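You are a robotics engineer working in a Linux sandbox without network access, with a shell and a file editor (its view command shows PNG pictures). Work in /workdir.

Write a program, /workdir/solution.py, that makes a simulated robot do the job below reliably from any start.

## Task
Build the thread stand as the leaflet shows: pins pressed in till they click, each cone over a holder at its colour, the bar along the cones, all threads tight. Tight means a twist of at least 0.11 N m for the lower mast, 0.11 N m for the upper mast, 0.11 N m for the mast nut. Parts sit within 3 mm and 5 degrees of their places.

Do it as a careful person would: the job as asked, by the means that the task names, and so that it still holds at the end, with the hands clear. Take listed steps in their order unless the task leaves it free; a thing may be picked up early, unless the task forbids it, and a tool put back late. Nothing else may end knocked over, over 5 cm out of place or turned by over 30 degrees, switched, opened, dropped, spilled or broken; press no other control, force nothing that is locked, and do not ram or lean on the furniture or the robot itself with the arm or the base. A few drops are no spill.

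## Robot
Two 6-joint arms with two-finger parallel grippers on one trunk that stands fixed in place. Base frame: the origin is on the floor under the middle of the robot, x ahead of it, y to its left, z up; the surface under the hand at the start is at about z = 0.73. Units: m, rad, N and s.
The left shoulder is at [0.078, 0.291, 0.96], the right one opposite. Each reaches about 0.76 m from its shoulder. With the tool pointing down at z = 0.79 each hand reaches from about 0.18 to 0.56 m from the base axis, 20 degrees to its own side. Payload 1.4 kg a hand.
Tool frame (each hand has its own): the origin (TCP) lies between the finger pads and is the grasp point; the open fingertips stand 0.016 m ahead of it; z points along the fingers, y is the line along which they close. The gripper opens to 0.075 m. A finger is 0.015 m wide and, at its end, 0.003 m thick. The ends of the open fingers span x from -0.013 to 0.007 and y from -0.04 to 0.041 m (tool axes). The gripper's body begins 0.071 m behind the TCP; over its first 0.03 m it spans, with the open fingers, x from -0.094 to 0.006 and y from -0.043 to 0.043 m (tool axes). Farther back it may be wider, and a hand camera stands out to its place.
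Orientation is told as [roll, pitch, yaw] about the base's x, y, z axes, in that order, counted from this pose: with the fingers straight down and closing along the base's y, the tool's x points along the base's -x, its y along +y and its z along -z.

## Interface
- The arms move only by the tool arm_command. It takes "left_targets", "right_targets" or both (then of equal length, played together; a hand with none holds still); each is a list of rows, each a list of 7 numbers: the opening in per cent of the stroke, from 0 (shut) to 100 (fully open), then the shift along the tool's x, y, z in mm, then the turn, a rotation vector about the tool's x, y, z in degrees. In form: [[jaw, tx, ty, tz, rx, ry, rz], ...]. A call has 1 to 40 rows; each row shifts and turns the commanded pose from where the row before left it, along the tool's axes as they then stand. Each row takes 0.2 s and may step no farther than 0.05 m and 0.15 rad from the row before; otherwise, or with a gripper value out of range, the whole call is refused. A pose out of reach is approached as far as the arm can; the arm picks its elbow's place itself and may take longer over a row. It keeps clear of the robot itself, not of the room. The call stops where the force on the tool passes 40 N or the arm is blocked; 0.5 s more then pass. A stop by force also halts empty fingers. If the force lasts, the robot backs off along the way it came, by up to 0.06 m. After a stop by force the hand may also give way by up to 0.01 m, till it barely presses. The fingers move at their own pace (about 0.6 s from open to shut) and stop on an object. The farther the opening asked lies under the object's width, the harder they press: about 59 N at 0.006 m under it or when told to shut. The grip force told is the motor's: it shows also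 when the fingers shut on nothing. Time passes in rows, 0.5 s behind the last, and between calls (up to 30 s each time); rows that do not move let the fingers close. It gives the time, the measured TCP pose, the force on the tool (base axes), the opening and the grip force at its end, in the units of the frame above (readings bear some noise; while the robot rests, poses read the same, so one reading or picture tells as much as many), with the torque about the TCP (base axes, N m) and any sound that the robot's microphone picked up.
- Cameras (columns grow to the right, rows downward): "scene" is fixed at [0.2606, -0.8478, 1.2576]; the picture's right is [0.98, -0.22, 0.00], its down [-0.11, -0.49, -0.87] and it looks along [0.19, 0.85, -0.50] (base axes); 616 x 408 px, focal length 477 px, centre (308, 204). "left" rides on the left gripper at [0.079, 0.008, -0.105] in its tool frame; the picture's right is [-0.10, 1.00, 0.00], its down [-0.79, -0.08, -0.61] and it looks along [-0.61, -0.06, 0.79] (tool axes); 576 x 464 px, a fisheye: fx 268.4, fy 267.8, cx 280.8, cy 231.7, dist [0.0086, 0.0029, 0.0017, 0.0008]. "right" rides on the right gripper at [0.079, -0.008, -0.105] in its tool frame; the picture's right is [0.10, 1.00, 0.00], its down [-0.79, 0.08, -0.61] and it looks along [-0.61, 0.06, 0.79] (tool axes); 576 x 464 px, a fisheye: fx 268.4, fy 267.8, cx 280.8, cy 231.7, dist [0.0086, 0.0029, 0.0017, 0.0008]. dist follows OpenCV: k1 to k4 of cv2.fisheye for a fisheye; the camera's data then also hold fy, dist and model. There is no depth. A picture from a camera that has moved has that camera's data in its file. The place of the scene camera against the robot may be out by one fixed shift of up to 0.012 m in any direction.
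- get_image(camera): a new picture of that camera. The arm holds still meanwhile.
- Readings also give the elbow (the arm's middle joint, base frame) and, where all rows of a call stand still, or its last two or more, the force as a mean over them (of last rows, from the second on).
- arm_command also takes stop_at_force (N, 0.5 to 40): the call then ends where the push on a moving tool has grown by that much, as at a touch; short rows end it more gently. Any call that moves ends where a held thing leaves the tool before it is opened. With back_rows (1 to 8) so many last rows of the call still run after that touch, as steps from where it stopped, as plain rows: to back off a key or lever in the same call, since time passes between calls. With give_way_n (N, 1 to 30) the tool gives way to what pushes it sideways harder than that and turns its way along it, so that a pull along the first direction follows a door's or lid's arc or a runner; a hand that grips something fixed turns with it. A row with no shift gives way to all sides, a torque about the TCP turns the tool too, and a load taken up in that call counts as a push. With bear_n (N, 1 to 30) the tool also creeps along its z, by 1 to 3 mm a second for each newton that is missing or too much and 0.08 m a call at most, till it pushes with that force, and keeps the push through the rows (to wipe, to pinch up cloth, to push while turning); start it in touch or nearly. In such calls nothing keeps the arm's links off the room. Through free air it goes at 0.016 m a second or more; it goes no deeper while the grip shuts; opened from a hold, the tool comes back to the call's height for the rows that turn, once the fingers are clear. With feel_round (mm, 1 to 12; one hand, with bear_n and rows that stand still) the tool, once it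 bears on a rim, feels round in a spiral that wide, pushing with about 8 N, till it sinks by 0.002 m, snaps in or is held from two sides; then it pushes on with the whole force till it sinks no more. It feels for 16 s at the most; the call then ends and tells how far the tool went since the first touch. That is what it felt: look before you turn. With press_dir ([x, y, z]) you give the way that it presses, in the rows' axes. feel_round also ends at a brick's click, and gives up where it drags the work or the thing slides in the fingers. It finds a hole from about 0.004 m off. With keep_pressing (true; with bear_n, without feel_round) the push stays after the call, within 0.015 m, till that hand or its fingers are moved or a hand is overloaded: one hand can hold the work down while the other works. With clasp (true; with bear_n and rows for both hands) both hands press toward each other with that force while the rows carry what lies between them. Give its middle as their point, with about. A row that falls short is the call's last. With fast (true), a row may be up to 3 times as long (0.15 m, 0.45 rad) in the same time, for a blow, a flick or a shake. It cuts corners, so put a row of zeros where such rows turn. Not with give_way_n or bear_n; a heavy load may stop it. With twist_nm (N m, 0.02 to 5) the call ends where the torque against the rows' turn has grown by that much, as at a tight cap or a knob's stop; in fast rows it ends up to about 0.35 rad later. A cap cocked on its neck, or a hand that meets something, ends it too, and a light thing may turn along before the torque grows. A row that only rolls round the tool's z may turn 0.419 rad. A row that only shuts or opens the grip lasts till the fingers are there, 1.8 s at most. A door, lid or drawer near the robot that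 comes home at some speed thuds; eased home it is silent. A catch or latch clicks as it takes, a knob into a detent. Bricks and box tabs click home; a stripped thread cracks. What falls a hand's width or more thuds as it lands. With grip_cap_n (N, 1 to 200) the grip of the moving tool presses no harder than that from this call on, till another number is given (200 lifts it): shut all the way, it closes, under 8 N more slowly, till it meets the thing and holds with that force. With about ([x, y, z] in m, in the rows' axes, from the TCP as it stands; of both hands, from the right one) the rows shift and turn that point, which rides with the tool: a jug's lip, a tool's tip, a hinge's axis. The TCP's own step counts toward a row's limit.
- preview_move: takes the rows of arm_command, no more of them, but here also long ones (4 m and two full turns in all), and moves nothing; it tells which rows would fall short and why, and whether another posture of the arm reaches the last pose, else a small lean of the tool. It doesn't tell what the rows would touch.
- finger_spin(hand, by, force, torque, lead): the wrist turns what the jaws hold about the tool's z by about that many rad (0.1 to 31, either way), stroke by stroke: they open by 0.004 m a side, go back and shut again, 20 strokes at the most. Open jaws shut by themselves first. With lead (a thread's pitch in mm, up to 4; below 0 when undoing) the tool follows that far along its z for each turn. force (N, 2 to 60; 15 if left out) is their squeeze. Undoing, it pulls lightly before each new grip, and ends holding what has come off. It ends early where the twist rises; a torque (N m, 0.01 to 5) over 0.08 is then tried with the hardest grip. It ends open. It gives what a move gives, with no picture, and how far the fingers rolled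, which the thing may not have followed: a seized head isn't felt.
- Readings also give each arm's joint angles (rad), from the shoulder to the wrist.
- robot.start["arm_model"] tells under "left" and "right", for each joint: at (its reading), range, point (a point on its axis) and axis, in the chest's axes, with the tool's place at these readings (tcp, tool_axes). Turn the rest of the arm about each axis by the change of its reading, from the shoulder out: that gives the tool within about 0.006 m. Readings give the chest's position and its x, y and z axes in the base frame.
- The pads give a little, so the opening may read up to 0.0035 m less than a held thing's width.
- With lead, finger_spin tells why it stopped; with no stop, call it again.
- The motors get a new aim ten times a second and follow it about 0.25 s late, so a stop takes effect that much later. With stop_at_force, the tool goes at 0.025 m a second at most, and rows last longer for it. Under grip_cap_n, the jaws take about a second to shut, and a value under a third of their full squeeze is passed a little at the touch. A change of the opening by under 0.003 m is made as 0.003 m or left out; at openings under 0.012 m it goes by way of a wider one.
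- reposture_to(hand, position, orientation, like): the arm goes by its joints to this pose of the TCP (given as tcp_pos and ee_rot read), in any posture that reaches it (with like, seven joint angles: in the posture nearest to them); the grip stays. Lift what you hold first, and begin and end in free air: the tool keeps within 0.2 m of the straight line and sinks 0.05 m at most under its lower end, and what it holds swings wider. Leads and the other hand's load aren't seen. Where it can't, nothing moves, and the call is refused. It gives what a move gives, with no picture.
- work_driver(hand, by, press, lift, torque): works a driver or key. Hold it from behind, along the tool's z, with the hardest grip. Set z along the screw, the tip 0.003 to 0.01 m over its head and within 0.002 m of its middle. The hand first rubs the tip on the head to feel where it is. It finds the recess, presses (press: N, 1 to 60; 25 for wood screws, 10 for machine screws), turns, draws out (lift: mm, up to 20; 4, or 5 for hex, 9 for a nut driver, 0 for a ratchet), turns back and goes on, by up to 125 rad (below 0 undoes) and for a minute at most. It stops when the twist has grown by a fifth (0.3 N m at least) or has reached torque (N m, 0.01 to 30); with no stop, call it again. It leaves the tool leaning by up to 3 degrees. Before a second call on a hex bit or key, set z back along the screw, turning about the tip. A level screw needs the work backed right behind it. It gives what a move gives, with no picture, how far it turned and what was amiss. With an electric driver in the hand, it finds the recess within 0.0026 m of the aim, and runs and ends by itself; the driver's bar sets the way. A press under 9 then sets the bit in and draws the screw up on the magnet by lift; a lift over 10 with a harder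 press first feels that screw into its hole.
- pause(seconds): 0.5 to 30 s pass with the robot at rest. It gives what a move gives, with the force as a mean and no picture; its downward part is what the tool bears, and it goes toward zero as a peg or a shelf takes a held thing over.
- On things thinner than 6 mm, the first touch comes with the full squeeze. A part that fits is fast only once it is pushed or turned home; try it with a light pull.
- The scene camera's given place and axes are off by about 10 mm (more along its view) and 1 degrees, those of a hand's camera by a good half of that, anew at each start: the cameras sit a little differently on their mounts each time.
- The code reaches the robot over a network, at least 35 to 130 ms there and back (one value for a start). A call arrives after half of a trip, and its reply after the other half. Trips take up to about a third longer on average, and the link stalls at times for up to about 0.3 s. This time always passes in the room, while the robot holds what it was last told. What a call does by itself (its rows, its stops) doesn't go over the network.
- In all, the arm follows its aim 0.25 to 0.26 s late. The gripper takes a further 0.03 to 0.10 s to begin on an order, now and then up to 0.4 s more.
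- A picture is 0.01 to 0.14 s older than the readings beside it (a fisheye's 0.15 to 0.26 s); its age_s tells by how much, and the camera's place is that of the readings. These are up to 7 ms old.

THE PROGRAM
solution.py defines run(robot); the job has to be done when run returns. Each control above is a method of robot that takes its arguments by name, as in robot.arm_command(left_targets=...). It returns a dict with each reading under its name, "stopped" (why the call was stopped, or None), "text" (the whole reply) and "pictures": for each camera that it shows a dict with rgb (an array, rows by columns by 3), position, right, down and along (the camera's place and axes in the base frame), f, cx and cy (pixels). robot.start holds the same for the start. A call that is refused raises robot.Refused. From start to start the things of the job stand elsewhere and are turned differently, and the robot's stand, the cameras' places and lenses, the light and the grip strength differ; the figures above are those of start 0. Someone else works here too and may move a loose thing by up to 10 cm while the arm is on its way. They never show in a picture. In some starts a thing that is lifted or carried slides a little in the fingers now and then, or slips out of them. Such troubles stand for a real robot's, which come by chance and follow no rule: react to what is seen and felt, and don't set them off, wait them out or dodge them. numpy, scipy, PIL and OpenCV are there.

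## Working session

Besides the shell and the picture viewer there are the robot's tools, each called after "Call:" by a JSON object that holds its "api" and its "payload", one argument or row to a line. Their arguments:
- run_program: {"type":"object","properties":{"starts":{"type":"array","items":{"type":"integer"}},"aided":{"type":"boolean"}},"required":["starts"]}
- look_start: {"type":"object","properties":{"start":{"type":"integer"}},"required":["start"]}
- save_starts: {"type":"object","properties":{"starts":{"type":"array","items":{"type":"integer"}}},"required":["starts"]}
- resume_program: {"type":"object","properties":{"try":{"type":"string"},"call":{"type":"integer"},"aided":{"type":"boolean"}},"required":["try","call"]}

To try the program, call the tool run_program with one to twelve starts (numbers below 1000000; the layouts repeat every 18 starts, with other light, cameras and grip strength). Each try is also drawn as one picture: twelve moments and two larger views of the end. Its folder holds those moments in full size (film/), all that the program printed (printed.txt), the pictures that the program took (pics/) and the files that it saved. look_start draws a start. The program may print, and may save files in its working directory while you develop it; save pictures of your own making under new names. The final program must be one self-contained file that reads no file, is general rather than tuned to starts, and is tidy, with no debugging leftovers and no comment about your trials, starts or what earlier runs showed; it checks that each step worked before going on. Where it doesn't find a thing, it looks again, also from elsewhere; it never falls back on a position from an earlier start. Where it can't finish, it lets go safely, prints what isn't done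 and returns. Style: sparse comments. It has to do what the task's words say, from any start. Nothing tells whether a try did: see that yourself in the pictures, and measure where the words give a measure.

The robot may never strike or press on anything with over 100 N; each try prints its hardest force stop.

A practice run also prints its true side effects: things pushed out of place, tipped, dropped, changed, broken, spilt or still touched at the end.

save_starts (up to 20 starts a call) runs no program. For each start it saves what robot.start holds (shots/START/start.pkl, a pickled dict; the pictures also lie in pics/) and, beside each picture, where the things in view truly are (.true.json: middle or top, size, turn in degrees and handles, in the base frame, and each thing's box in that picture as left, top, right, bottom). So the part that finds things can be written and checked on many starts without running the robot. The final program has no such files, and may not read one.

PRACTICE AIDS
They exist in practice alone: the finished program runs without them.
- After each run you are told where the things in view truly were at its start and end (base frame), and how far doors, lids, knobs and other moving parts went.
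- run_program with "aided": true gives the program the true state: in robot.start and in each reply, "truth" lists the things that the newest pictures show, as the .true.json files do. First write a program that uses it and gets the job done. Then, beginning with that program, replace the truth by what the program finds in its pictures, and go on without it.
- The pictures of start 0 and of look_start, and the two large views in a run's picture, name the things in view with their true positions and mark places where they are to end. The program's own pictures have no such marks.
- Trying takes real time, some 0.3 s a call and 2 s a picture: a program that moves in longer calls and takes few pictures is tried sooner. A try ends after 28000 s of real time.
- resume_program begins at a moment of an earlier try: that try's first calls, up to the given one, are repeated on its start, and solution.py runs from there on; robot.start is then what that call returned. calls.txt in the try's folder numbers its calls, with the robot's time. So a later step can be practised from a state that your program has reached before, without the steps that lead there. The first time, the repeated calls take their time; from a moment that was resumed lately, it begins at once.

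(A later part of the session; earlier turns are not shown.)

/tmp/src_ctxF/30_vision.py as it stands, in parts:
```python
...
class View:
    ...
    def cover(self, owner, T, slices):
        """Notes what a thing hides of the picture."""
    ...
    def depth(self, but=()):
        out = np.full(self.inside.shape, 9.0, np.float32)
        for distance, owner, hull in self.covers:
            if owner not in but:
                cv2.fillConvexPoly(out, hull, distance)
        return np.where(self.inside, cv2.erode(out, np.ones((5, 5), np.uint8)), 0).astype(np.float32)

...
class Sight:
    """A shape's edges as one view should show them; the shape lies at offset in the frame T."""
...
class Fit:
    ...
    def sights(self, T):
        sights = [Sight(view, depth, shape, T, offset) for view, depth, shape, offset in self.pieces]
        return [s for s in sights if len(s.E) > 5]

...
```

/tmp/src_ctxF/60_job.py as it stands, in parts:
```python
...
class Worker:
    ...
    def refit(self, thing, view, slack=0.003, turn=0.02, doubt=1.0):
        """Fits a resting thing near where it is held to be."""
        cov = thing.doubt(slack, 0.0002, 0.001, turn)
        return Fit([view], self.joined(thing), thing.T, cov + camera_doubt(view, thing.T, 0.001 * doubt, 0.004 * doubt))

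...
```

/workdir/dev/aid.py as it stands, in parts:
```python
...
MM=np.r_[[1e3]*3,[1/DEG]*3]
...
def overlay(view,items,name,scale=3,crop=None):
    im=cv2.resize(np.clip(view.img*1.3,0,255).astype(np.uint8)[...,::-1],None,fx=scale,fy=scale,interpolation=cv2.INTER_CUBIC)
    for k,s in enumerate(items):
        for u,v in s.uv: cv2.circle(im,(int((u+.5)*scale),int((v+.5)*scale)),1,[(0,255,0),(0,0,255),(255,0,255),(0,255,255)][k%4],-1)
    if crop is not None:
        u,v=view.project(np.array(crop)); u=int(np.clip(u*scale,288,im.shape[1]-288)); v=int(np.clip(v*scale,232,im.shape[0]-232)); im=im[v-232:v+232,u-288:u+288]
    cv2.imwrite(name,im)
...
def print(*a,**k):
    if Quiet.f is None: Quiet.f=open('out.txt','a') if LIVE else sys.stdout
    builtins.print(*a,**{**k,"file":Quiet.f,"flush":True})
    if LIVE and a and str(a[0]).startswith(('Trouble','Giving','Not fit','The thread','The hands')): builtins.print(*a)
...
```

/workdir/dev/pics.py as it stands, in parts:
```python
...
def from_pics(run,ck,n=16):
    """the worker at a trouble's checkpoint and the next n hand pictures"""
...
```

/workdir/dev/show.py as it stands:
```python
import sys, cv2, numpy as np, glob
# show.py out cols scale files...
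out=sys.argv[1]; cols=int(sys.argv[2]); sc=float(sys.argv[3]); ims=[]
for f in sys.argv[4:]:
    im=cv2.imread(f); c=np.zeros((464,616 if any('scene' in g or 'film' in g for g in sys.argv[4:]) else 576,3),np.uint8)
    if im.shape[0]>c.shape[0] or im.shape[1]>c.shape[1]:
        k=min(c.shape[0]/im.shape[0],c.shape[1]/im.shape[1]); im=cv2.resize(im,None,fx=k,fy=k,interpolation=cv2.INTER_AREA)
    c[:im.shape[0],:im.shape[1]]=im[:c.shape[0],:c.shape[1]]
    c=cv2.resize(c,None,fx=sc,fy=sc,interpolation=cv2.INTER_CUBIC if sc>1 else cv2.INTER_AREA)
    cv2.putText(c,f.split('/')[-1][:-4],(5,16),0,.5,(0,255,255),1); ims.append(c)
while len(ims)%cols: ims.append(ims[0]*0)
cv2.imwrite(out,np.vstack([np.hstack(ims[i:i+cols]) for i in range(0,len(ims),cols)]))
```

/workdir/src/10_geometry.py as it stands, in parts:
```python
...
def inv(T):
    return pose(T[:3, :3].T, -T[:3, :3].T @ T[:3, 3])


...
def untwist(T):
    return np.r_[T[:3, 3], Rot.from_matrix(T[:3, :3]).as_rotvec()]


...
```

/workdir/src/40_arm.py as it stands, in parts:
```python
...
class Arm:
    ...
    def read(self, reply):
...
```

```bash
cd /workdir; cat src/72_fallen.py src/75_haul.py
```

```text
# ---------------------------------------------------------------- parts that have fallen

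# The giving hand's pose, how the part is turned about its axis for the taking hand, and that hand's grip.
Pass = namedtuple("Pass", "merit giving turn grip")
ASIDE = 0.05


def grasp_heights(shape):
    if shape in (CONE, *FAST):
        return np.linspace(0.012 + 0.01 * (shape is CONE), HOLDS[shape].height + 0.012 * (shape is not CONE), 4)
    return [shape.height / 2 if isinstance(shape, Lathe) else HOLDS[shape].height]


def ways_to_take(arm, thing):
    """Grasps on a fallen part with their costs. Shutting, the fingers turn a part that lies askew to them."""
    shape, (way, pitch) = thing.shape, attitude(thing)
    round_part = isinstance(shape, Lathe)
    on_end = round_part and abs(thing.T[2, 2]) > 0.95
    leans = [(arm.bearing(thing.p) + turn * DEG, pitch) for turn in range(-90, 91, 15)] if on_end else \
        [(way, pitch), (way + math.pi, -pitch)]
    swerves = [(0, 0)] if on_end or not round_part else \
        itertools.product((0, -0.25, 0.25, -0.5, 0.5, -0.8, 0.8), (0, -0.15, 0.15, -0.3, 0.3, -0.5, 0.5))
    alongs = [0] if round_part else np.linspace(-0.09, 0.15, 9)
    for (askew, roll), (heading, lean), height, along, (spare, cost) in itertools.product(
            swerves, leans, grasp_heights(shape), alongs, ((0.02, 0), (0.04, 0.15), (0.009, 0.4))):
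        radius = shape.radius_at(height) if round_part else shape.y
        depth, gape = radius if round_part and not on_end else height, min(2 * radius + spare, 0.074)
        pivot, aside = tf(thing.T, height * UP), abs(wrap(heading + askew - arm.bearing(thing.middle)))
        if aside > 2.1 or arm.span(pivot) > 0.74 or 0.0035 + gape / 2 * abs(math.sin(roll)) > depth \
                or gape * math.cos(askew) < 2 * radius + 0.008 + 0.012 * abs(askew):
            continue
        R = rotv([0, 0, heading + askew]) @ rotv([0, lean, 0]) @ rotv([0, 0, roll])
        T, tips = pose(R, pivot - height * R[:, 2]), hand_balls(gape, np.eye(4))[:10]
        floor = pivot[2] - depth + (along - HOLDS[shape].back) * R[2, 0]
        for tilt in np.arange(-0.6, 0.9, 0.12):
            hand = T @ shift(along, 0, 0) @ inv(nominal_grip(shape, tilt + lean, height))
            hand = raised(hand, max(floor + 0.0025 - (tf(hand, tips[:, :3])[:, 2] - tips[:, 3]).min(), 0))
            if arm.kin.ik(hand) is not None:
                merit = -cost - 0.15 * aside - abs(askew) - abs(roll) - 0.3 * abs(tilt - 0.2) - 3 * abs(along)
                yield Plan(merit, arm, thing, inv(hand) @ T, T, gape), (arm, round(tilt + lean, 2), height, along)


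def hands_gap(giver, taker, widths, between):
    """How near two hands come while one goes for a part in the other, and the other then lets go and leaves."""
    gaps = []
    for own, out, back in ((widths[0], 0, 1), (widths[0] + 0.016, 1, 0)):
        X, Y = hand_balls(own, giver.cal.mount), hand_balls(widths[back], taker.cal.mount)
        P = np.array([tf(shift(0, 0, out * s) @ between @ shift(0, 0, -back * s), Y[:, :3]) for s in np.linspace(0, ASIDE, 5)])
        gaps.append(apart((P, Y[:, 3]), ([X[:, :3]], X[:, 3])).min())
    return min(gaps)


class Retriever(Handler):
    def footing(self, arm, thing, grip):
        """The merit of setting upright a part that is held so, on its mate or on the table."""
        if abs(tilt_of(grip)) > 1.7:
            return -np.inf
        if thing.relayed:
            seat = self.pending[1] if self.pending and self.pending[0] == thing.name else SEATS[thing.shape][0]
            return self.placing(arm, thing, grip, seated(self.base.T, seat), hover(thing.shape, seat))[0]
        best = -np.inf
        for spot in itertools.islice(self.free_spots(thing, arm.kin.foot * (1, 0.7, 0) + (0.33, 0, 0)), 0, 60, 2):
            best = max(best, self.placing(arm, thing, grip, spot, 0.03)[0])
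            if best > 0.6:
                break
        return best

    def meeting(self, giver, thing, grip, wanted):
        """The best way to pass a part to the other hand, in one of the wanted grips (each given with a merit)."""
        taker, shape, rng = self.other(giver), thing.shape, np.random.default_rng(3)
        widths, side = (HOLDS[shape].across, HOLDS[shape].gape), np.sign(giver.kin.foot[1])
        options = [(merit + min(gap / 0.02, 1) - 1, turn, new) for merit, new in wanted
                   for turn in [flat(0, 0, k * 30 * DEG, 0) for k in range(0, 12, 1 if isinstance(shape, Lathe) else 6)]
                   for gap in [hands_gap(giver, taker, widths, grip @ turn @ inv(new))] if gap > 0.004]
        places = [tool_pose(rng.uniform((0.33, -0.1, 0.88), (0.46, 0.1, 1.02)), -side * rng.uniform(-0.3, 1.7), rng.uniform(0, 1.5))
                  @ flat(0, 0, rng.normal(0, 0.7), 0) for _ in range(500 * bool(options))]
        places = sorted((T for T in places if giver.kin.ik(T, 0.25) is not None), key=lambda T: T[2, 3])
        rooms = [self.room(arm, [thing], alone=True, width=widths[1], load=False) for arm in (giver, taker)]
        for merit, turn, new in sorted(options, key=lambda option: -option[0])[:12]:
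            for giving in places:
                taking = giving @ grip @ turn @ inv(new)
                if taker.kin.ik(taking, 0.25) is None:
                    continue
                Q = [[room.arm.solve(T @ shift(0, 0, -s), 0.12) for s in (0, ASIDE)] for room, T in zip(rooms, (giving, taking))]
                if any(q is None for pair in Q for q in pair) or min(room.clearance(q).min() for room, q in zip(rooms, Q)) < 0.03 \
                        or rooms[0].solids.distance(tf(giving @ grip, shape.balls[:, :3])).min() < 0.03:
                    continue
                own, others = giver.balls(Q[0][0], load=False), taker.balls(Q[1][0], load=False)
                if min(apart(own, others)[0, :12].min(), apart(others, own)[0, :12].min()) > 0.04:
                    return Pass(merit, giving, turn, new)
        return Pass(-np.inf, None, None, None)

    def sequel(self, arm, thing, grip, memo):
        """The merit of setting upright a part that is held so, and the passes from hand to hand that it takes."""
        shape, other = thing.shape, self.other(arm)
        direct = -np.inf if thing.relayed else self.footing(arm, thing, grip)
        if direct > 0 or shape is EDGEWISE:
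            return direct, []
        for hand in self.arms:
            if hand not in memo:
                grips = [nominal_grip(shape, tilt) for tilt in TILTS]
                memo[hand] = [(merit, g) for g in grips for merit in [self.footing(hand, thing, g) - 0.3 * tilt_of(g)] if merit > -9]
        once = self.meeting(arm, thing, grip, memo[other])
        if once.merit > -0.3:
            return once.merit - 0.3, [once]
        if (other, arm) not in memo:
            grips = [nominal_grip(shape, tilt, grasp_heights(shape)[0]) for tilt in (-2.3, 2.3)]
            memo[other, arm] = [(self.meeting(other, thing, g, memo[arm]), g) for g in grips]
        twice = [(first.merit - 0.9, [first, second]) for second, g in memo[other, arm] if second.merit > -9
                 for first in [self.meeting(arm, thing, grip, [(second.merit, g)])]]
        return max((direct, []), (once.merit - 0.3, [once]), *twice, key=lambda option: option[0])

    def rescue(self, thing):
        """The best way to take a fallen part so that it can then be set upright."""
        best, memo, rooms = NO_PLAN, {}, {}
        guises = [thing] + [thing.reversed(0)] * (thing.shape is PIN)
        ways = [way for arm in self.arms if not arm.held for guise in guises for way in ways_to_take(arm, guise)]
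        for plan, key in sorted(ways, key=lambda way: -way[0].merit):
            if plan.merit + 1 + memo.get(key, 0.6) < best.merit + 0.1:
                continue
            if (plan.arm, plan.gape) not in rooms:
                rooms[plan.arm, plan.gape] = self.room(plan.arm, alone=True, width=plan.gape)
            merit = plan.merit + self.reach(rooms[plan.arm, plan.gape], raised(plan.T @ inv(plan.grip), 0.003), clear_height(thing.shape))
            if merit + 0.6 > best.merit:
                if key not in memo:
                    memo[key] = min(self.sequel(plan.arm, thing, plan.grip, memo)[0], 0.6)
                if merit + memo[key] > best.merit:
                    best = plan._replace(merit=merit + memo[key], thing=thing)
        return best

    def pass_over(self, giver, way):
        """Passes the held part to the other hand."""
        taker, thing = self.other(giver), giver.held
        self.visit(giver, way.giving)
        giver.grip, taker.jaw = giver.grip @ way.turn, HOLDS[thing.shape].gape
        ready = giver.T @ giver.grip @ inv(way.grip) @ shift(0, 0, -ASIDE)
        self.go(taker, taker.solve(ready))
        view = self.look(taker)
        A = adjoint(inv(giver.grip))
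        fits = [Fit([view], [thing], thing.T, A @ spread(*[slack] * 3, *[turn] * 3) @ A.T) for slack, turn in ((0.002, 0.03), (0.005, 0.15))]
        fit = fits[int(fits[1].score > fits[0].score + 0.1)]
        dev_fit(self, "passed", thing, view, fit)  #dev
        if fit.score > 0.4:
            thing.T = fit.T @ flat(0, 0, -untwist(inv(thing.T) @ fit.T)[5], 0)
        try:
            self.close_on(taker, thing, way.grip, shift(0, 0, -0.006))
        except Trouble:
            taker.slide(ready)
            raise
        giver.held = None
        giver.set_jaw(min(giver.width + 0.018, STROKE))
        giver.slide(giver.T @ shift(0, 0, -ASIDE))
        self.rest(giver)
        return taker

    def take_up(self, thing):
        """Gets a fallen part into a hand that can set it upright."""
        if thing not in (self.left.held, self.right.held):
            plan = self.rescue(thing)
            dev_note(self, "rescue", thing.name, plan.merit, plan.arm and (plan.arm.name, tilt_of(plan.grip), inv(plan.grip)[:3, 3] * 1000, plan.gape, plan.grip[:3, 1]))  #dev
            if plan.arm is None:
                raise Unreachable(f"the {thing.name} can't be taken from where it lies")
            self.pick(plan)
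        arm = self.left if self.left.held is thing else self.right
        merit, passes = self.sequel(arm, thing, arm.grip, {})
        dev_note(self, "passes", merit, [(tilt_of(way.grip), way.giving[:3, 3]) for way in passes if way.giving is not None])  #dev
        if merit == -np.inf:
            self.lay_down(arm)
            raise Trouble(f"the {thing.name} can't be set upright")
        for way in passes:
            arm = self.pass_over(arm, way)
        thing.fallen, thing.under = not thing.relayed, []
        return arm

    def set_aside(self, thing, wish, keep_free=(), seat=None):
        """Stands a part on a free spot near wish."""
        if thing not in (self.left.held, self.right.held) and self.plan([thing]).arm is None:
            thing.fallen = True
            self.take_up(thing)
        spot, there = self.parking(thing, wish, keep_free, seat)
        if spot is None:
            raise Trouble(f"there is no free spot for the {thing.name}")
        if there.arm.held is not thing:
            self.pick(there)
        self.put_down(there.arm, spot)

    def lay_down(self, arm):
        """Lets go of a part that can't be stood up, just over a free bit of the table."""
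        thing = arm.held
        room = self.room(arm, alone=True)
        for spot, tilt in itertools.product(self.free_spots(thing, arm.T[:3, 3]), (0.2, 0.6, -0.2)):
            T = tool_pose(spot[:3, 3], arm.bearing(spot[:3, 3]), tilt)
            T = raised(T, max(TABLE + 0.008 - tf(T @ arm.grip, thing.shape.balls[:, :3])[:, 2].min(), 0.02))
            if self.reach(room, T, 0.03) > 0:
                self.visit(arm, raised(T, 0.03))
                arm.slide(T)
                return self.release(arm)
        raise Trouble(f"there is no free spot for the {thing.name}")

    def empty_hands(self):
        for arm in self.arms:
            if arm.held and arm.held.fallen:
                self.lay_down(arm)
            elif arm.held:
                self.set_aside(arm.held, arm.T[:3, 3])

    def tidy(self):
        """Stands up what has fallen and takes down what has landed on other things; slender parts wait for their turn."""
        held = (self.left.held, self.right.held)
        loose = [t for t in self.things if t.shape in HOLDS and t.shape not in FAST and t.seat is None]
        for thing in sorted(loose, key=lambda t: t not in held):
            with contextlib.suppress(Unreachable):
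                if thing.fallen:
                    self.take_up(thing)
                if thing.fallen or thing.p[2] > TABLE + 0.008 and thing not in held and not self.on_mate(thing):
                    self.set_aside(thing, (thing.p + self.handy()) / 2)


# ---------------------------------------------------------------- bringing the base within reach

Site = namedtuple("Site", "cost legs sweep bar in_way")


class Hauler(Retriever):
    def bar_spots(self):
        """Where the bar is, and where else it might lie in front of the base, with the cost of moving it there."""
        for bar in self.loose("thread guide bar"):
            yield 0, bar
            for x, y, yaw in itertools.product(np.arange(0.26, 0.5, 0.015), np.arange(-8, 8) * 0.02, range(70, 111, 10)):
                spot = Thing(bar.name, BAR, flat(x, y, yaw * DEG))
                if self.on_table(tf(spot.T, BAR.core / 2), -0.005).all() and self.on_table(tf(spot.T, BAR.core), -0.03).all():
                    yield 1 + abs(y) + 0.003 * abs(yaw - 90), spot

    def ways_in(self):
        """Ways to draw the base nearer, straight or sideways first: their legs and the ground that they sweep."""
        start = self.base.T
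        yield [], [self.base]
        for x, y in itertools.product(np.arange(0.43, start[0, 3], 0.01), np.arange(-16, 13) * 0.01):
            T = flat(x, y, yaw_of(start))
            if self.on_table(tf(T, corners(-0.18, 0.18, -0.04, 0.04, 0)), -0.01).all():
                for legs in [[T]] + [[flat(start[0, 3], y, yaw_of(start)), T]] * int(abs(y - start[1, 3]) > 0.03):
                    yield legs, [Thing("way", self.base.shape, a + s * (b - a)) for a, b in zip([start] + legs, legs)
                                 for s in np.linspace(0.15, 1, 6 // len(legs))]

    def bar_tilt(self, T):
        """How far a hand has to lean to get the bar onto the mast of a base at T; over 0.8 it can't pick the bar up so."""
        seat = SEATS[BAR][0]
        top = raised(seated(T, seat), hover(BAR, seat))
        return next((tilt for tilt in TILTS for arm in self.arms for turn in (0, math.pi)
                     if arm.solve(top @ flat(0, 0, turn, 0) @ inv(nominal_grip(BAR, tilt)), 0.07) is not None), 1.2)

    def sites(self, reluctance):
        """Places for the base and the bar, best first; each move that they take costs."""
        others = [t for t in self.things if t is not self.base and t.shape is not BAR]
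        owner = np.repeat(np.arange(len(others)), [len(t.shape.balls) for t in others])
        feet = np.vstack([tf(t.T, t.shape.balls[:, :3]) for t in others]) * LEVEL + (TABLE + 0.01) * UP
        radii = np.hstack([t.shape.balls[:, 3] for t in others])
        margin = np.minimum(0.02, Solids([self.base]).distance(feet) - radii - 0.002)
        fixed = {k for k, t in enumerate(others) if t.shape not in (NUT, HOLDER, CONE)}

        def touched(ground, margin):
            return set(owner[Solids(ground).distance(feet) - radii < margin])

        spots = [(moves, spot, touched([spot], 0.02) if moves else set()) for moves, spot in self.bar_spots()]
        spots = [spot for spot in spots if not spot[2] & fixed]
        along = np.outer(np.linspace(-0.15, 0.15, 11), (1, 0, 0)) + 0.01 * UP
        X = np.array([tf(spot.T, along) for _, spot, _ in spots]).reshape(-1, len(along), 3)
        options = []
        for legs, sweep in self.ways_in():
            in_way, stud = touched(sweep, margin), self.stud(sweep[-1].T)
            if in_way & fixed:
                continue
            left, right = (arm.span(stud) for arm in self.arms)
            cost = max(left - 0.48, 0) + max(right - 0.5, 0) + 3 * max(left - 0.53, 0) + 0.02 * norm(stud - self.stud())
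            cost += 2 * max(self.bar_tilt(shift(0.012, 0, 0) @ sweep[-1].T) - 0.69, 0)
            gaps = Solids(sweep).distance(X)
            free = np.flatnonzero((gaps.min(1) > 0.028) & (gaps[:, 3:8].min(1) > 0.045))
            for moves, spot, more in [spots[k] for k in free] if spots else [(0, None, set())]:
                moves += len(in_way | more) + 1.5 * len(legs)
                options.append(Site(cost + reluctance * moves, legs, sweep, spot, [others[k] for k in in_way | more]))
        return sorted(options, key=lambda site: site.cost)

    def stud_grip(self, arm, way):
        """The best way for an arm to take the base by its stud and draw it along way: merit, arm, grip, heading."""
        room, p, best = self.room(arm, [self.base], alone=True, width=0.03), self.stud(), (-np.inf, arm, None, None)
        for tilt, aside in itertools.product(TILTS, np.arange(-45, 46, 15) * DEG):
            grip = inv(shift(0, 0, 0.0075) @ tool_pose((0, 0, 0), 0, tilt) @ shift(0, 0, -0.007))
            heading = arm.bearing(p) + aside
            if 1 - tilt > best[0]:
                merit = min(self.approach(room, grip, p + s * way, [heading], 0.035)[0] for s in (0, 0.5, 1)) - tilt
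                best = max(best, (merit, arm, grip, heading), key=lambda option: option[0])
        return best

    def haul(self, way):
        """Draws the base a short way by its stud, lifting some of its weight."""
        merit, arm, grip, heading = max((self.stud_grip(arm, way) for arm in self.arms), key=lambda option: option[0])
        if merit == -np.inf:
            raise Trouble("the base is out of reach")
        arm.jaw = 0.03
        self.visit(arm, hand_pose(grip, self.stud() + 0.035 * UP, heading))
        view = self.look(arm)
        self.check_things(view)
        frame = self.sight(self.base, view)
        start, point = self.stud(frame), tf(grip, (0, 0, 0.0075))
        arm.slide(hand_pose(grip, start + 0.004 * UP, heading))
        arm.settle(hand_pose(grip, start, heading), 0.0012, upright=1)
        arm.set_jaw(0)
        pull, moved = 9.0, np.zeros(3)
        for _ in range(40):
            rest = way - moved
            if norm(rest) < 0.008 or not 0.004 < arm.width < 0.012:
                break
            step = unit(rest) * min(norm(rest), 0.015)
            ran = arm.bear(hand_pose(grip, start + moved + step, heading), point, pull * (unit(rest) + 0.7 * UP))
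            before, moved = moved, (tf(arm.T @ grip, (0, 0, 0)) - start) * LEVEL
            pull = float(np.clip(pull + 1.5 * (1 - (moved - before) @ step / (step @ step)), 3, 17)) if ran else 6.0
            dev_note(self, "pull %.1f" % pull, moved * 1000, (tf(arm.T @ grip, (0, 0, 0)) - start)[2] * 1000, arm.force, arm.width)  #dev
        arm.set_jaw(0.03)
        self.move_base(shift(*moved) @ frame)
        self.back_off(arm, 0.06)
        self.move_base(self.sight(self.base, self.look(arm)))

    def choose_site(self):
        """The best site for which the parts in the way can be taken and the bar can be got to its spot."""
        merits = {}
        for site in self.sites(0.015 * (1 + self.attempt)):
            merits.update({t: self.plan([t]).merit for t in site.in_way if t not in merits})
            if any(merits[t] < 0.3 for t in site.in_way):
                continue
            if site.bar is None or site.bar in self.things:
                return site._replace(sweep=site.sweep + [site.bar] * bool(site.bar), bar=None)
            if site.bar not in merits and len(merits) < 60:
                with self.supposing([t for t in self.things if t not in site.in_way]):
                    merits[site.bar] = self.plan(self.loose(site.bar.name), site.bar.T).merit
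            if merits.get(site.bar, 0) > 0.4:
                return site._replace(sweep=site.sweep + [site.bar])
        return Site(0, [], [], None, [])

    def draw_in(self):
        """Clears the way and draws the base to where both hands can work on it."""
        self.empty_hands()
        _, legs, ground, spot, in_way = self.choose_site()
        self.site = legs[-1] if legs else None
        dev_note(self, "site", [T[:2, 3] for T in legs], [a.span(self.stud(self.site)) for a in self.arms], spot is not None and (spot.p, yaw_of(spot.T)), [t.name for t in in_way])  #dev
        for thing in sorted(in_way, key=lambda t: -t.shape.height):
            self.set_aside(thing, thing.p, ground)
        if spot:
            plan = self.plan(self.loose(spot.name), spot.T)
            if plan.arm is None:
                raise Trouble("the bar can't be moved out of the base's way")
            self.pick(plan)
            self.put_down(plan.arm, spot.T)
        for T, _ in itertools.product(legs, range(4)):
            way = self.stud(T) - self.stud()
            if norm(way) > 0.015:
                self.haul(way / math.ceil(norm(way) / 0.13))

    def look_ahead(self):
        """Moves the parts that the stand would shut off by the time they are needed."""
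        self.site = None
        for thing in [t for t in self.things if t.shape in (HOLDER, CONE, BAR, NUT) and t.seat is None]:
            later = self.prospect(thing, thing.T)
            if later < 0.4 and self.plan([thing]).merit > later + 0.7:
                self.set_aside(thing, thing.p)
```

```bash
cd /workdir; cat dev/off.py dev/aid.py | head -220; tail -30 runs/050_start174/out.txt; ls runs/050_start174 | head -50
```

```text
import glob,sys,time
for p in sorted(glob.glob('/workdir/src/*.py'))+['/workdir/dev/aid.py']: exec(compile(open(p).read(),p,'exec'))
SETS=sorted(glob.glob('/workdir/runs/0*/data.pk'))
def load(path):
    d=undump(path); w=d['w']; w.things=[]; G=w.base.T@inv(d['B0'])
    for v in d["sv"]+d["cv"]: revive(v); v.hands=[h+(None,None) if len(h)==4 else h for h in v.hands]; w.cover(v)
    T=truth_things(d['truth'])
    for t in d['truth']:
        if t['name']=='mast nut': T.append(Thing('mast nut',NUT,flat(*t['centre'][:2])))
    P=np.array([t.p for t in T if t.shape is PIN]); e=P[P[:,1].argmax()]-P[P[:,1].argmin()]
    T.append(Thing('pin rack',PIN_RACK,flat(*P.mean(0)[:2],math.atan2(e[1],e[0]))))
    P=np.array([t.p for t in T if t.shape in(LOWER,UPPER)]); e=P[1]-P[0]
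    T.append(Thing('mast rack',MAST_RACK,flat(*P.mean(0)[:2],math.atan2(e[1],e[0]))))
    for t in T: t.T=G@t.T
    d['things']=T; return d
import pickle, os, time, sys
np.set_printoptions(precision=2,suppress=True,linewidth=200)
MM=np.r_[[1e3]*3,[1/DEG]*3]
class Proxy:
    """counts calls, keeps the truth"""
    def __init__(s,robot,n=0): s.r=robot; s.n=n; s.start=robot.start; s.Refused=robot.Refused; s.truth=robot.start.get('truth',[]); s.last=None; s.known={}
    def __getattr__(s,k):
        f=getattr(s.r,k)
        def g(**kw):
            s.n+=1; d=f(**kw); s.last=d
            with open('log.txt','a') as fh: fh.write(f"#{s.n} {k} "+str({a:(b if not a.endswith('targets') else len(b)) for a,b in kw.items()})+' '+(extra(d['text']) if k!='get_image' else '')+'\n')
            if (d.get('stopped') and 'torque grew' not in d['text']) or 'out of reach' in d['text']: print('#',s.n,extra(d['text'])[:260])
            if d.get('pictures'):
                s.truth=d.get('truth',[]); names={t['name'] for t in s.truth}
                s.known.update({(t['name'],tuple(t['centre'])):t for t in s.truth})
            if 'heard' in d['text'] and 'snap' not in d['text']: print('#',s.n,extra(d['text'])[:260])
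            return d
        return g
def extra(text):
    keep=[l for l in text.split('\n') if not l.startswith(('left_','right_','chest','clock','left joints','right joints','stops so far'))]
    return ' | '.join(keep)
SH={'spool pin':PIN,'lower mast':LOWER,'upper mast':UPPER,'cone holder':HOLDER,'thread guide bar':BAR}
def truth_things(start):
    import json
    out=[]
    for t in start:
        n=t['name']; sh=CONE if 'thread cone' in n else Base() if 'base' in n else SH.get(n)
        if sh is None: continue
        out.append(Thing(n,sh,flat(*t['centre'][:2],t['yaw']*DEG,t['foot_top_z'][0])))
    return out
def aided_world(w,layout=None):
    w.things=truth_things(layout or w.robot.start['truth'])
    w.base=[t for t in w.things if 'base' in t.name][0]; w.base.shape.order=COLOURS
    P=np.array([t.p for t in w.things if t.shape is PIN]); d=P[P[:,1].argmax()]-P[P[:,1].argmin()]
    w.things.append(Thing('pin rack',PIN_RACK,flat(*P.mean(0)[:2],math.atan2(d[1],d[0]))))
    P=np.array([t.p for t in w.things if t.shape in(LOWER,UPPER)]); d=P[1]-P[0]
    w.things.append(Thing('mast rack',MAST_RACK,flat(*P.mean(0)[:2],math.atan2(d[1],d[0]))))
    w.things.append(Thing('leaflet',Block(.1,.3,0,.22),flat(w.base.p[0]+.22,w.base.p[1]+.02)))
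def regauge(w,B0):
    G=w.base.T@inv(B0); w.gauge=G
    for t in w.things:
        if t is not w.base: t.T=G@t.T
def overlay(view,items,name,scale=3,crop=None):
    im=cv2.resize(np.clip(view.img*1.3,0,255).astype(np.uint8)[...,::-1],None,fx=scale,fy=scale,interpolation=cv2.INTER_CUBIC)
    for k,s in enumerate(items):
        for u,v in s.uv: cv2.circle(im,(int((u+.5)*scale),int((v+.5)*scale)),1,[(0,255,0),(0,0,255),(255,0,255),(0,255,255)][k%4],-1)
    if crop is not None:
        u,v=view.project(np.array(crop)); u=int(np.clip(u*scale,288,im.shape[1]-288)); v=int(np.clip(v*scale,232,im.shape[0]-232)); im=im[v-232:v+232,u-288:u+288]
    cv2.imwrite(name,im)
def checkpoint(w,name):
    r=w.robot; w.robot=None
    for a in w.arms: a.robot=None
    ims=[]
    class P(pickle.Pickler):
        def persistent_id(s,o):
            if isinstance(o,(Lathe,Tinted)):
                for k,v in globals().items():
                    if v is o: return 'G'+k
            if isinstance(o,np.ndarray) and o.size>100000 and o.dtype!=np.uint8: return 'N'
            if isinstance(o,type) and o.__name__ in globals() and globals()[o.__name__] is o and o.__module__==Thing.__module__: return 'G'+o.__name__
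    with open(name+'.ck','wb') as f: P(f).dump((w.__dict__,r.n))
    w.robot=r
    for a in w.arms: a.robot=r
    print('checkpoint',name,'call',r.n,'real %.0f cpu %.0f'%(time.time()-T00,time.process_time()))
def restore(robot,path,cls):
    class U(pickle.Unpickler):
        def persistent_load(s,i): return None if i=='N' else globals()[i[1:]]
    d,n=U(open(path,'rb')).load(); w=cls.__new__(cls); w.__dict__.update(d); w.robot=Proxy(robot,n)
    for a in w.arms:
        a.robot=w.robot
        if not hasattr(a,'bias'): a.bias,a.friction,a.adrift=np.zeros(6),FRICTION,True
    for v in [s.view for s in w.sightings]+w.earlier: revive(v)
    return w
def true_of(w,name,near):
    L=[t for t in w.robot.truth if t['name']==name]
    if not L: return None
    return min(L,key=lambda t:norm(np.array(t['centre'])-near))
def st(a,tag): print(tag,'#',a.robot.n,a.T[:3,3]*1e3,'F',a.force,'w %.1f %.0f'%(a.width*1e3,a.squeeze),extra(a.text)[:200] if not a.stopped else '')

T00=time.time(); OVER=True
def fmt(x):
    if isinstance(x,(float,np.floating)): return '%.2f'%x
    return str(x)
def dev_note(w,*a): print('  #%d'%w.robot.n,*map(fmt,a))
def dev_fit(w,tag,thing,view,fit):
    tr=[t for t in w.robot.truth if t['name']==thing.name]
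    tr=min(tr,key=lambda t:norm(np.array(t['centre'])-thing.p)) if tr else None
    print('  #%d'%w.robot.n,tag,thing.name,untwist(inv(thing.T)@fit.T)*MM,'score %.2f n %d share %.2f'%(fit.score,fit.count,fit.share),tr and (tr['centre'][:2],tr['foot_top_z'][0],tr['yaw'],tr['tilt']) or '')
    if OVER:
        os.makedirs('o',exist_ok=True); overlay(view,fit.sights(fit.T),'o/%03d_%s.jpg'%(w.robot.n,tag.split()[0]),2)
def hull_of(things):
    P=np.vstack([tf(t.T,t.shape.balls[:,:3])[:,:2] for t in things]); return cv2.convexHull(P.astype(np.float32))
def dev_steps(w,first=0,last=99):
    for k,step in enumerate(w.steps()):
        if first<=k<=last:
            dev_mark(w,f's{k}',step[0]); w.persist(w.mount,*step)
def dev_mark(w,name,*a):
    print('\nMARK',name,*a,'t=%.0f'%(w.robot.last or {}).get('clock',0),end=' ')
    S=w.sightings
    if name[0]=='s': w.sightings=[]
    checkpoint(w,name); w.sightings=S
def dev_trouble(w):
    import traceback
    print('   at',' < '.join('%s:%d'%(f.name,f.lineno) for f in traceback.extract_tb(sys.exc_info()[2])[::-1]),'#',w.robot.n)
    w.robot.get_image(camera='scene')
    print('   truth',[(t['name'],t['centre'],t['tilt']) for t in w.robot.truth if t['tilt']>2])
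    S=w.sightings; w.sightings=[] if w.ground is not None else S; checkpoint(w,'t%d'%w.robot.n); w.sightings=S
def revive(v):
    rows, cols = np.indices(v.rgb.shape[:2])
    v.inside = np.hypot(cols - v.c[0], rows - v.c[1]) < 280
    v.inside[:3] = v.inside[-3:] = v.inside[:, :3] = v.inside[:, -3:] = False
    v.gain = 170 / max(np.percentile(v.rgb[v.inside], 90), 30)
    for k in ('img','slopes','tinted'): v.__dict__.pop(k,None)
def dump(obj,name):
    class P(pickle.Pickler):
        def persistent_id(s,o):
            if isinstance(o,(Lathe,Tinted)):
                for k,v in globals().items():
                    if v is o: return 'G'+k
            if isinstance(o,Proxy) or isinstance(o,np.ndarray) and o.size>100000 and o.dtype!=np.uint8: return 'N'
            if isinstance(o,type) and o.__name__ in globals() and globals()[o.__name__] is o and o.__module__==Thing.__module__: return 'G'+o.__name__
    with open(name,'wb') as f: P(f).dump(obj)
def undump(path):
    class U(pickle.Unpickler):
        def persistent_load(s,i): return None if i=='N' else globals()[i[1:]]
    return U(open(path,'rb')).load()
def dev_found(w,thing,score):
    tr=[t for t in getattr(w.robot,'known',{}).values() if t['name']==thing.name]
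    e=min([norm(np.array(t['centre'][:2])-thing.p[:2]) for t in tr]+[9.999])
    print('   ',thing.name[:9],'%.2f'%score,thing.p*1e3//1,'%.0f'%(e*1e3),end=';')
import builtins
class Quiet:
    """keeps the tool's reply short: everything goes to log.out"""
    f=None
def print(*a,**k):
    if Quiet.f is None: Quiet.f=open('out.txt','a') if LIVE else sys.stdout
    builtins.print(*a,**{**k,"file":Quiet.f,"flush":True})
    if LIVE and a and str(a[0]).startswith(('Trouble','Giving','Not fit','The thread','The hands')): builtins.print(*a)
LIVE=sys.argv[0].endswith(('solution.py','robot_link.py'))

def dev_lag(a,path,commands,way,ran,learn):
    load=a.cal.terms(a.q,0)[[1,2,3],[6,7,8]]
    with open('lag.pk','ab') as f: pickle.dump(dict(n=a.robot.n,arm=a.name,q0=path[0],goal=path[-1],q=a.q,cmd=commands[-1],way=way,ran=ran,learn=learn,load=load,held=a.held and a.held.name,lag=np.array([a.bias+a.friction,a.bias-a.friction]),F=a.force,rows=len(commands),by=sys._getframe(2).f_code.co_name,p=a.T[:3,3]),f)
   at offer:2876 < bring:2475 < mount:2550 < persist:2661 # 956
   truth []
checkpoint t957 call 957 real 1469 cpu 326
  #975 base found 0.00 [0. 0. 0. 0. 0. 0.]
Trouble: the base isn't in sight.
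   at locate_base:1528 < list_things:1499 < take_stock:1601 < persist:2659 # 975
   truth []
checkpoint t976 call 976 real 1483 cpu 328
  #994 base found 0.00 [0. 0. 0. 0. 0. 0.]
Trouble: the base isn't in sight.
   at locate_base:1528 < list_things:1499 < take_stock:1601 < persist:2659 # 994
   truth []
checkpoint t995 call 995 real 1495 cpu 329
  #1013 base found 0.00 [0. 0. 0. 0. 0. 0.]
Trouble: the base isn't in sight.
   at locate_base:1528 < list_things:1499 < take_stock:1601 < persist:2659 # 1013
   truth []
checkpoint t1014 call 1014 real 1507 cpu 331
  #1032 base found 0.00 [0. 0. 0. 0. 0. 0.]
Trouble: the base isn't in sight.
   at locate_base:1528 < list_things:1499 < take_stock:1601 < persist:2659 # 1032
   truth []
checkpoint t1033 call 1033 real 1519 cpu 332
  #1051 base found 0.00 [0. 0. 0. 0. 0. 0.]
Trouble: the base isn't in sight.
   at locate_base:1528 < list_things:1499 < take_stock:1601 < persist:2659 # 1051
   truth []
checkpoint t1052 call 1052 real 1532 cpu 334
Giving up: trying again didn't help.
Not fitted ['mast nut']
bearings.ck
calls.txt
drawn.ck
film
film.png
lag.pk
log.txt
o
out.txt
pics
printed.txt
s0.ck
s1.ck
s10.ck
s11.ck
s12.ck
s13.ck
s14.ck
s15.ck
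s2.ck
s3.ck
s4.ck
s5.ck
s6.ck
s7.ck
s8.ck
s9.ck
solution.py
t1014.ck
t1033.ck
t1052.ck
t115.ck
t242.ck
t294.ck
t364.ck
t481.ck
t688.ck
t770.ck
t957.ck
t976.ck
t995.ck
```

```bash
cd /workdir; cat dev/pics.py; cat dev/e22.py; sed -n '950,980p' runs/050_start174/log.txt | cut -c1-160; ls runs/050_start174/pics | tail -20; grep -n "base found" runs/050_*/out.txt | awk '{print $1,$2,$5}' | tr '\n' ';' | cut -c1-6000
```

```text
exec(open('/workdir/dev/off.py').read())
import json,os
class R0: start={}; Refused=KeyError
def from_pics(run,ck,n=16):
    """the worker at a trouble's checkpoint and the next n hand pictures"""
    d=glob.glob(f'/workdir/runs/{run}')[0]; w=restore(R0,f'{d}/{ck}.ck',Builder)
    ts=sorted(int(os.path.basename(p)[1:-3]) for p in glob.glob(d+'/t*.ck')); files=sorted(glob.glob(d+'/pics/*.png'),key=lambda p:int(os.path.basename(p).split('_')[0]))
    sc=[i for i,p in enumerate(files) if 'scene' in p]; k=sc[len(sc)-len(ts)+ts.index(int(ck[1:]))]; views=[]
    for p in files[k+1:k+1+n]:
        j=json.load(open(p[:-3]+'json')); j['rgb']=cv2.imread(p)[...,::-1].copy(); v=View(j); a=w.left if 'left' in p else w.right
        v.arm,v.q,v.way=a,a.kin.ik(v.T@inv(a.cal.nominal)),0.; v.hands=[(a,v.q,0.,.075,None,None)]; views.append(v)
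    return w,views
def load_view(w,p):
    j=json.load(open(p[:-3]+'json')); j['rgb']=cv2.imread(p)[...,::-1].copy(); v=View(j); a=w.left if 'left' in p else w.right
    v.arm,v.q,v.way=a,a.kin.ik(v.T@inv(a.cal.nominal)),0.; v.hands=[(a,v.q,0.,.075,None,None)]; return v
def multi(s):
    d=f'/workdir/runs/038_start{s}'; Thing.fallen=False; Thing.under=[]; Worker.earlier=[]; Base.size=.2
    w0=restore(R0,d+'/drawn.ck',Builder); n=sum('get_image' in l and int(l[1:].split()[0])<=w0.robot.n for l in open(d+'/log.txt') if l[0]=='#')
    files=[p for p in sorted(glob.glob(d+'/pics/*.png'),key=lambda p:int(os.path.basename(p).split('_')[0])) if not os.path.basename(p).startswith('000')]
    early=[load_view(w0,p) for p in files[n-8:n]]
    for v in early: w0.cover(v)
    D=undump(d+'/drops.pk'); w=D['w']; views=D['views'][:16]
    for v in views: revive(v)
    b=[t for t in D['last'] if 'base' in t['name']][0]; G=w.base.T@inv(flat(*b['centre'][:2],b['yaw']*DEG))
    truth=list(D['last'])+[t for t in D['truth'] if 'nut' in t['name']][-1:]
    w.robot=type('R',(),dict(n=0,known={})); w.dropped=set(); w.earlier=early
    return w,views,[(t['name'],tf(G,t['centre']),t['tilt']) for t in truth]
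def pic_of(d,call):
    """the picture taken by this call of the run"""
    n=sum(' get_image ' in l and int(l[1:].split()[0])<=call for l in open(d+'/log.txt') if l[0]=='#')
    files=[p for p in sorted(glob.glob(d+'/pics/*.png'),key=lambda p:int(os.path.basename(p).split('_')[0])) if not os.path.basename(p).startswith('000')]
    return files[n-1]
def state_at(d,call):
    import re
    cks=[(int(m.group(2)),m.group(1)) for m in re.finditer(r'checkpoint (\S+) call (\d+)',open(d+'/out.txt').read()) if int(m.group(2))<=call]
    return restore(R0,f'{d}/{max(cks)[1]}.ck',Builder)
class Dropper(Builder):
    def offer(w,arm,seat):
        k=w.steps().index(w.pending)
        if k in w.drops:
            w.drops.remove(k); thing=arm.held; goal=seated(w.base.T,seat); rise=hover(thing.shape,seat)
            h=w.placing(arm,thing,arm.grip,goal,rise)[1]
            if h is not None:
                q=arm.solve(hand_pose(arm.grip,goal[:3,3]+rise*UP,h)); w.rest(w.other(arm),q)
                path=arm.steps(w.room(arm).route(q),.025); poses=arm.rows_to(arm.lead(path)[0]); n=min(int(w.rng.integers(0,11)),len(poses)-4)
                arm.held=None; poses=poses[:n+3]; o=min(HOLDS[thing.shape].across+.012,.075)
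                arm.play(poses,[0.]*n+[o]*(len(poses)-n)); w.robot.pause(seconds=1); arm.set_jaw(0)
                print('DROP',thing.name,'row',n,'of',len(path),'hand',arm.T[:3,3]); raise Slip(thing)
        return super().offer(arm,seat)
def start_no(): return int(os.getcwd().split('start')[-1])
def run(robot):
    w=Dropper(Proxy(robot)); s=start_no(); w.rng=np.random.default_rng(s)
    r=w.rng.integers; w.drops={int(r(0,2)),int(r(2,4)),int(r(4,6)),int(r(6,10)),int(r(10,14)),int(r(14,16))}
    print('Not fitted',w.build())
#950 arm_command {'right_targets': 4} 
#951 arm_command {'right_targets': 2} 
#952 arm_command {'right_targets': 4} 
#953 arm_command {'right_targets': 7} 
#954 arm_command {'right_targets': 8} 
#955 pause {'seconds': 1} 
#956 arm_command {'right_targets': 4} 
#957 get_image {'camera': 'scene'} 
#958 arm_command {'right_targets': 20} 
#959 arm_command {'left_targets': 10} 
#960 get_image {'camera': 'left'} 
#961 arm_command {'left_targets': 7} 
#962 get_image {'camera': 'left'} 
#963 arm_command {'left_targets': 9} 
#964 get_image {'camera': 'left'} 
#965 arm_command {'left_targets': 7} 
#966 get_image {'camera': 'left'} 
#967 arm_command {'left_targets': 6} 
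#968 arm_command {'right_targets': 10} 
#969 get_image {'camera': 'right'} 
#970 arm_command {'right_targets': 7} 
#971 get_image {'camera': 'right'} 
#972 arm_command {'right_targets': 9} 
#973 get_image {'camera': 'right'} 
#974 arm_command {'right_targets': 7} 
#975 get_image {'camera': 'right'} 
#976 get_image {'camera': 'scene'} 
#977 arm_command {'right_targets': 6} 
#978 arm_command {'left_targets': 10} 
#979 get_image {'camera': 'left'} 
#980 arm_command {'left_targets': 7} 
913_left.json
913_left.png
929_left.json
929_left.png
932_right.json
932_right.png
938_right.json
938_right.png
953_right.json
953_right.png
955_right.json
955_right.png
961_right.json
961_right.png
974_right.json
974_right.png
978_left.json
978_left.png
984_left.json
984_left.png
runs/050_start172/out.txt:3: #64 0.86;runs/050_start172/out.txt:62: #210 0.89;runs/050_start172/out.txt:81: #238 0.88;runs/050_start172/out.txt:124: #319 0.87;runs/050_start172/out.txt:133: #337 0.86;runs/050_start172/out.txt:207: #503 0.86;runs/050_start172/out.txt:211: #521 0.87;runs/050_start172/out.txt:240: #555 0.87;runs/050_start172/out.txt:303: #583 0.86;runs/050_start172/out.txt:316: #601 0.87;runs/050_start172/out.txt:396: #769 0.87;runs/050_start172/out.txt:419: #824 0.87;runs/050_start172/out.txt:421: #842 0.86;runs/050_start172/out.txt:459: #909 0.87;runs/050_start172/out.txt:517: #1030 0.83;runs/050_start172/out.txt:519: #1048 0.85;runs/050_start172/out.txt:540: #1074 0.84;runs/050_start172/out.txt:559: #1097 0.83;runs/050_start172/out.txt:561: #1115 0.83;runs/050_start172/out.txt:576: #1137 0.82;runs/050_start172/out.txt:605: #1168 0.84;runs/050_start172/out.txt:607: #1186 0.84;runs/050_start172/out.txt:633: #1216 0.82;runs/050_start172/out.txt:662: #1247 0.83;runs/050_start172/out.txt:664: #1265 0.84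;runs/050_start172/out.txt:679: #1287 0.83;runs/050_start173/out.txt:3: #64 0.81;runs/050_start173/out.txt:31: #111 0.80;runs/050_start173/out.txt:84: #231 0.83;runs/050_start173/out.txt:115: #283 0.82;runs/050_start173/out.txt:124: #299 0.83;runs/050_start173/out.txt:172: #377 0.80;runs/050_start173/out.txt:181: #393 0.80;runs/050_start173/out.txt:210: #425 0.80;runs/050_start173/out.txt:275: #588 0.82;runs/050_start173/out.txt:279: #604 0.82;runs/050_start173/out.txt:310: #622 0.84;runs/050_start173/out.txt:369: #655 0.81;runs/050_start173/out.txt:373: #671 0.82;runs/050_start173/out.txt:386: #689 0.85;runs/050_start173/out.txt:432: #726 0.82;runs/050_start173/out.txt:436: #742 0.81;runs/050_start173/out.txt:496: #892 0.82;runs/050_start173/out.txt:527: #961 0.81;runs/050_start173/out.txt:550: #1010 0.81;runs/050_start173/out.txt:552: #1026 0.85;runs/050_start173/out.txt:616: #1149 0.81;runs/050_start173/out.txt:618: #1165 0.82;runs/050_start174/out.txt:3: #64 0.77;runs/050_start174/out.txt:18: #104 0.77;runs/050_start174/out.txt:37: #132 0.74;runs/050_start174/out.txt:46: #150 0.78;runs/050_start174/out.txt:115: #259 0.77;runs/050_start174/out.txt:124: #277 0.78;runs/050_start174/out.txt:149: #312 0.78;runs/050_start174/out.txt:187: #381 0.76;runs/050_start174/out.txt:192: #399 0.76;runs/050_start174/out.txt:231: #498 0.75;runs/050_start174/out.txt:238: #520 0.76;runs/050_start174/out.txt:320: #705 0.78;runs/050_start174/out.txt:358: #787 0.71;runs/050_start174/out.txt:360: #805 0.74;runs/050_start174/out.txt:442: #975 0.00;runs/050_start174/out.txt:447: #994 0.00;runs/050_start174/out.txt:452: #1013 0.00;runs/050_start174/out.txt:457: #1032 0.00;runs/050_start174/out.txt:462: #1051 0.00;runs/050_start175/out.txt:3: #64 0.90;runs/050_start175/out.txt:38: #157 0.88;runs/050_start175/out.txt:72: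 #230 0.88;runs/050_start175/out.txt:115: #314 0.89;runs/050_start175/out.txt:124: #332 0.89;runs/050_start175/out.txt:169: #398 0.89;runs/050_start175/out.txt:174: #416 0.89;runs/050_start175/out.txt:203: #448 0.88;runs/050_start175/out.txt:208: #466 0.89;runs/050_start175/out.txt:254: #569 0.86;runs/050_start175/out.txt:305: #733 0.88;runs/050_start175/out.txt:377: #908 0.82;runs/050_start175/out.txt:379: #926 0.86;runs/050_start175/out.txt:416: #994 0.81;runs/050_start175/out.txt:444: #1066 0.80;runs/050_start175/out.txt:446: #1084 0.85;runs/050_start176/out.txt:3: #64 0.78;runs/050_start176/out.txt:45: #168 0.85;runs/050_start176/out.txt:69: #212 0.85;runs/050_start176/out.txt:78: #228 0.77;runs/050_start176/out.txt:150: #333 0.77;runs/050_start176/out.txt:159: #349 0.82;runs/050_start176/out.txt:222: #498 0.76;runs/050_start176/out.txt:226: #514 0.73;runs/050_start176/out.txt:273: #622 0.76;runs/050_start176/out.txt:351: #786 0.70;runs/050_start176/out.txt:353: #802 0.71;runs/050_start176/out.txt:412: #919 0.68;runs/050_start176/out.txt:414: #935 0.69;runs/050_start176/out.txt:435: #958 0.68;runs/050_start176/out.txt:446: #981 0.68;runs/050_start176/out.txt:457: #1004 0.68;runs/050_start176/out.txt:468: #1027 0.68;runs/050_start177/out.txt:3: #64 0.83;runs/050_start177/out.txt:58: #199 0.90;runs/050_start177/out.txt:90: #261 0.90;runs/050_start177/out.txt:120: #318 0.89;runs/050_start177/out.txt:129: #332 0.89;runs/050_start177/out.txt:189: #430 0.88;runs/050_start177/out.txt:194: #444 0.88;runs/050_start177/out.txt:271: #650 0.89;runs/050_start177/out.txt:337: #829 0.89;runs/050_start177/out.txt:407: #1013 0.90;runs/050_start177/out.txt:424: #1059 0.84;runs/050_start177/out.txt:429: #1073 0.88;runs/050_start177/out.txt:503: #1268 0.87;runs/050_start177/out.txt:549: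 #1362 0.88;runs/050_start177/out.txt:551: #1376 0.88;runs/050_start177/out.txt:585: #1439 0.89;runs/050_start177/out.txt:587: #1453 0.89;runs/050_start177/out.txt:673: #1628 0.82;runs/050_start177/out.txt:675: #1642 0.85;runs/050_start178/out.txt:3: #64 0.81;runs/050_start178/out.txt:31: #133 0.82;runs/050_start178/out.txt:61: #184 0.81;runs/050_start178/out.txt:70: #200 0.80;runs/050_start178/out.txt:129: #287 0.80;runs/050_start178/out.txt:138: #303 0.79;runs/050_start178/out.txt:184: #370 0.79;runs/050_start178/out.txt:189: #386 0.79;runs/050_start178/out.txt:252: #555 0.80;runs/050_start178/out.txt:309: #677 0.77;runs/050_start178/out.txt:311: #693 0.78;runs/050_start178/out.txt:394: #867 0.00;runs/050_start178/out.txt:399: #886 0.35;runs/050_start178/out.txt:404: #905 0.00;runs/050_start178/out.txt:409: #924 0.00;runs/050_start178/out.txt:414: #943 0.00;runs/050_start184/out.txt:3: #64 0.79;runs/050_start184/out.txt:78: #244 0.78;runs/050_start184/out.txt:97: #273 0.76;runs/050_start184/out.txt:106: #289 0.77;runs/050_start184/out.txt:137: #321 0.77;runs/050_start184/out.txt:146: #337 0.79;runs/050_start184/out.txt:175: #374 0.77;runs/050_start184/out.txt:232: #469 0.76;runs/050_start184/out.txt:241: #485 0.76;runs/050_start184/out.txt:301: #593 0.74;runs/050_start184/out.txt:306: #609 0.74;runs/050_start184/out.tx
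```

```bash
cd /workdir; cat > dev/t48.py <<'EOF'
exec(open('/workdir/dev/pics.py').read())
for run,ck in (('050_start174','t957'),('050_start178',None)):
    d=glob.glob(f'/workdir/runs/{run}')[0]
    if ck is None:
        ts=sorted(int(os.path.basename(p)[1:-3]) for p in glob.glob(d+'/t*.ck')); print(ts); ck='t%d'%ts[-6]
    w,views=from_pics(run,ck,8)
    w.things=[t for t in w.things if t is w.base or t.seat is not None]
    for v in views: w.cover(v)
    for k,v in enumerate(views):
        s=Sight(v,v.depth([w.base]),w.base.shape,w.base.T)
        f=w.refit(w.base,v,0.004)
        print(k,'share %.2f n %d'%(s.share,len(s.E)),'fit %.2f %d %.2f'%(f.score,f.count,f.share),untwist(inv(w.base.T)@f.T)*MM)
        overlay(v,f.sights(f.T),'/tmp/v%s_%d.png'%(run[-3:],k),1)
EOF
python3 dev/t48.py; python3 dev/show.py /tmp/a.png 4 0.8 /tmp/v174_*.png
```

```text
0 share 0.31 n 84 fit 0.82 213 0.76 [-0.17  2.07 -0.5   0.09 -0.   -0.17]
1 share 0.31 n 83 fit 0.79 242 0.74 [ 1.95 -0.31 -0.49 -0.02 -0.1   0.23]
2 share 0.30 n 81 fit 0.77 220 0.64 [0.6  0.51 0.09 0.04 0.03 0.03]
3 share 0.35 n 94 fit 0.75 243 0.68 [ 1.61 -1.09 -0.5   0.09 -0.02  0.23]
4 share 0.33 n 89 fit 0.88 150 0.49 [ 2.34  2.22 -0.34  0.06 -0.    0.19]
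5 share 0.40 n 107 fit 0.70 267 0.74 [-1.01  0.06  0.21 -0.1   0.21 -0.09]
6 share 0.26 n 70 fit 0.68 238 0.80 [ 0.03  1.35  0.97 -0.15 -0.01  0.07]
7 share 0.38 n 102 fit 0.71 263 0.78 [-1.06  0.14  0.13 -0.12  0.11 -0.21]
[167, 270, 353, 538, 659, 850, 868, 887, 906, 925, 944]
0 share 0.33 n 88 fit 0.90 224 0.70 [0.24 0.52 0.06 0.04 0.1  0.15]
1 share 0.37 n 98 fit 0.85 289 0.98 [ 1.47  0.3  -0.54 -0.   -0.14  0.15]
2 share 0.31 n 82 fit 0.87 269 0.96 [-0.43  1.05 -0.21 -0.03 -0.05  0.03]
3 share 0.34 n 91 fit 0.87 279 0.93 [ 0.68 -0.1  -0.47  0.03 -0.04  0.19]
4 share 0.35 n 94 fit 0.91 128 0.34 [ 0.56  2.16 -0.22  0.04  0.01  0.09]
5 share 0.33 n 88 fit 0.75 286 0.97 [-3.   -0.57 -0.33 -0.17  0.23 -0.27]
6 share 0.29 n 78 fit 0.67 251 0.92 [-1.59  4.3   0.16 -0.04  0.01  0.4 ]
7 share 0.37 n 98 fit 0.74 281 0.98 [-2.77  0.13 -0.12 -0.13  0.11 -0.17]
```

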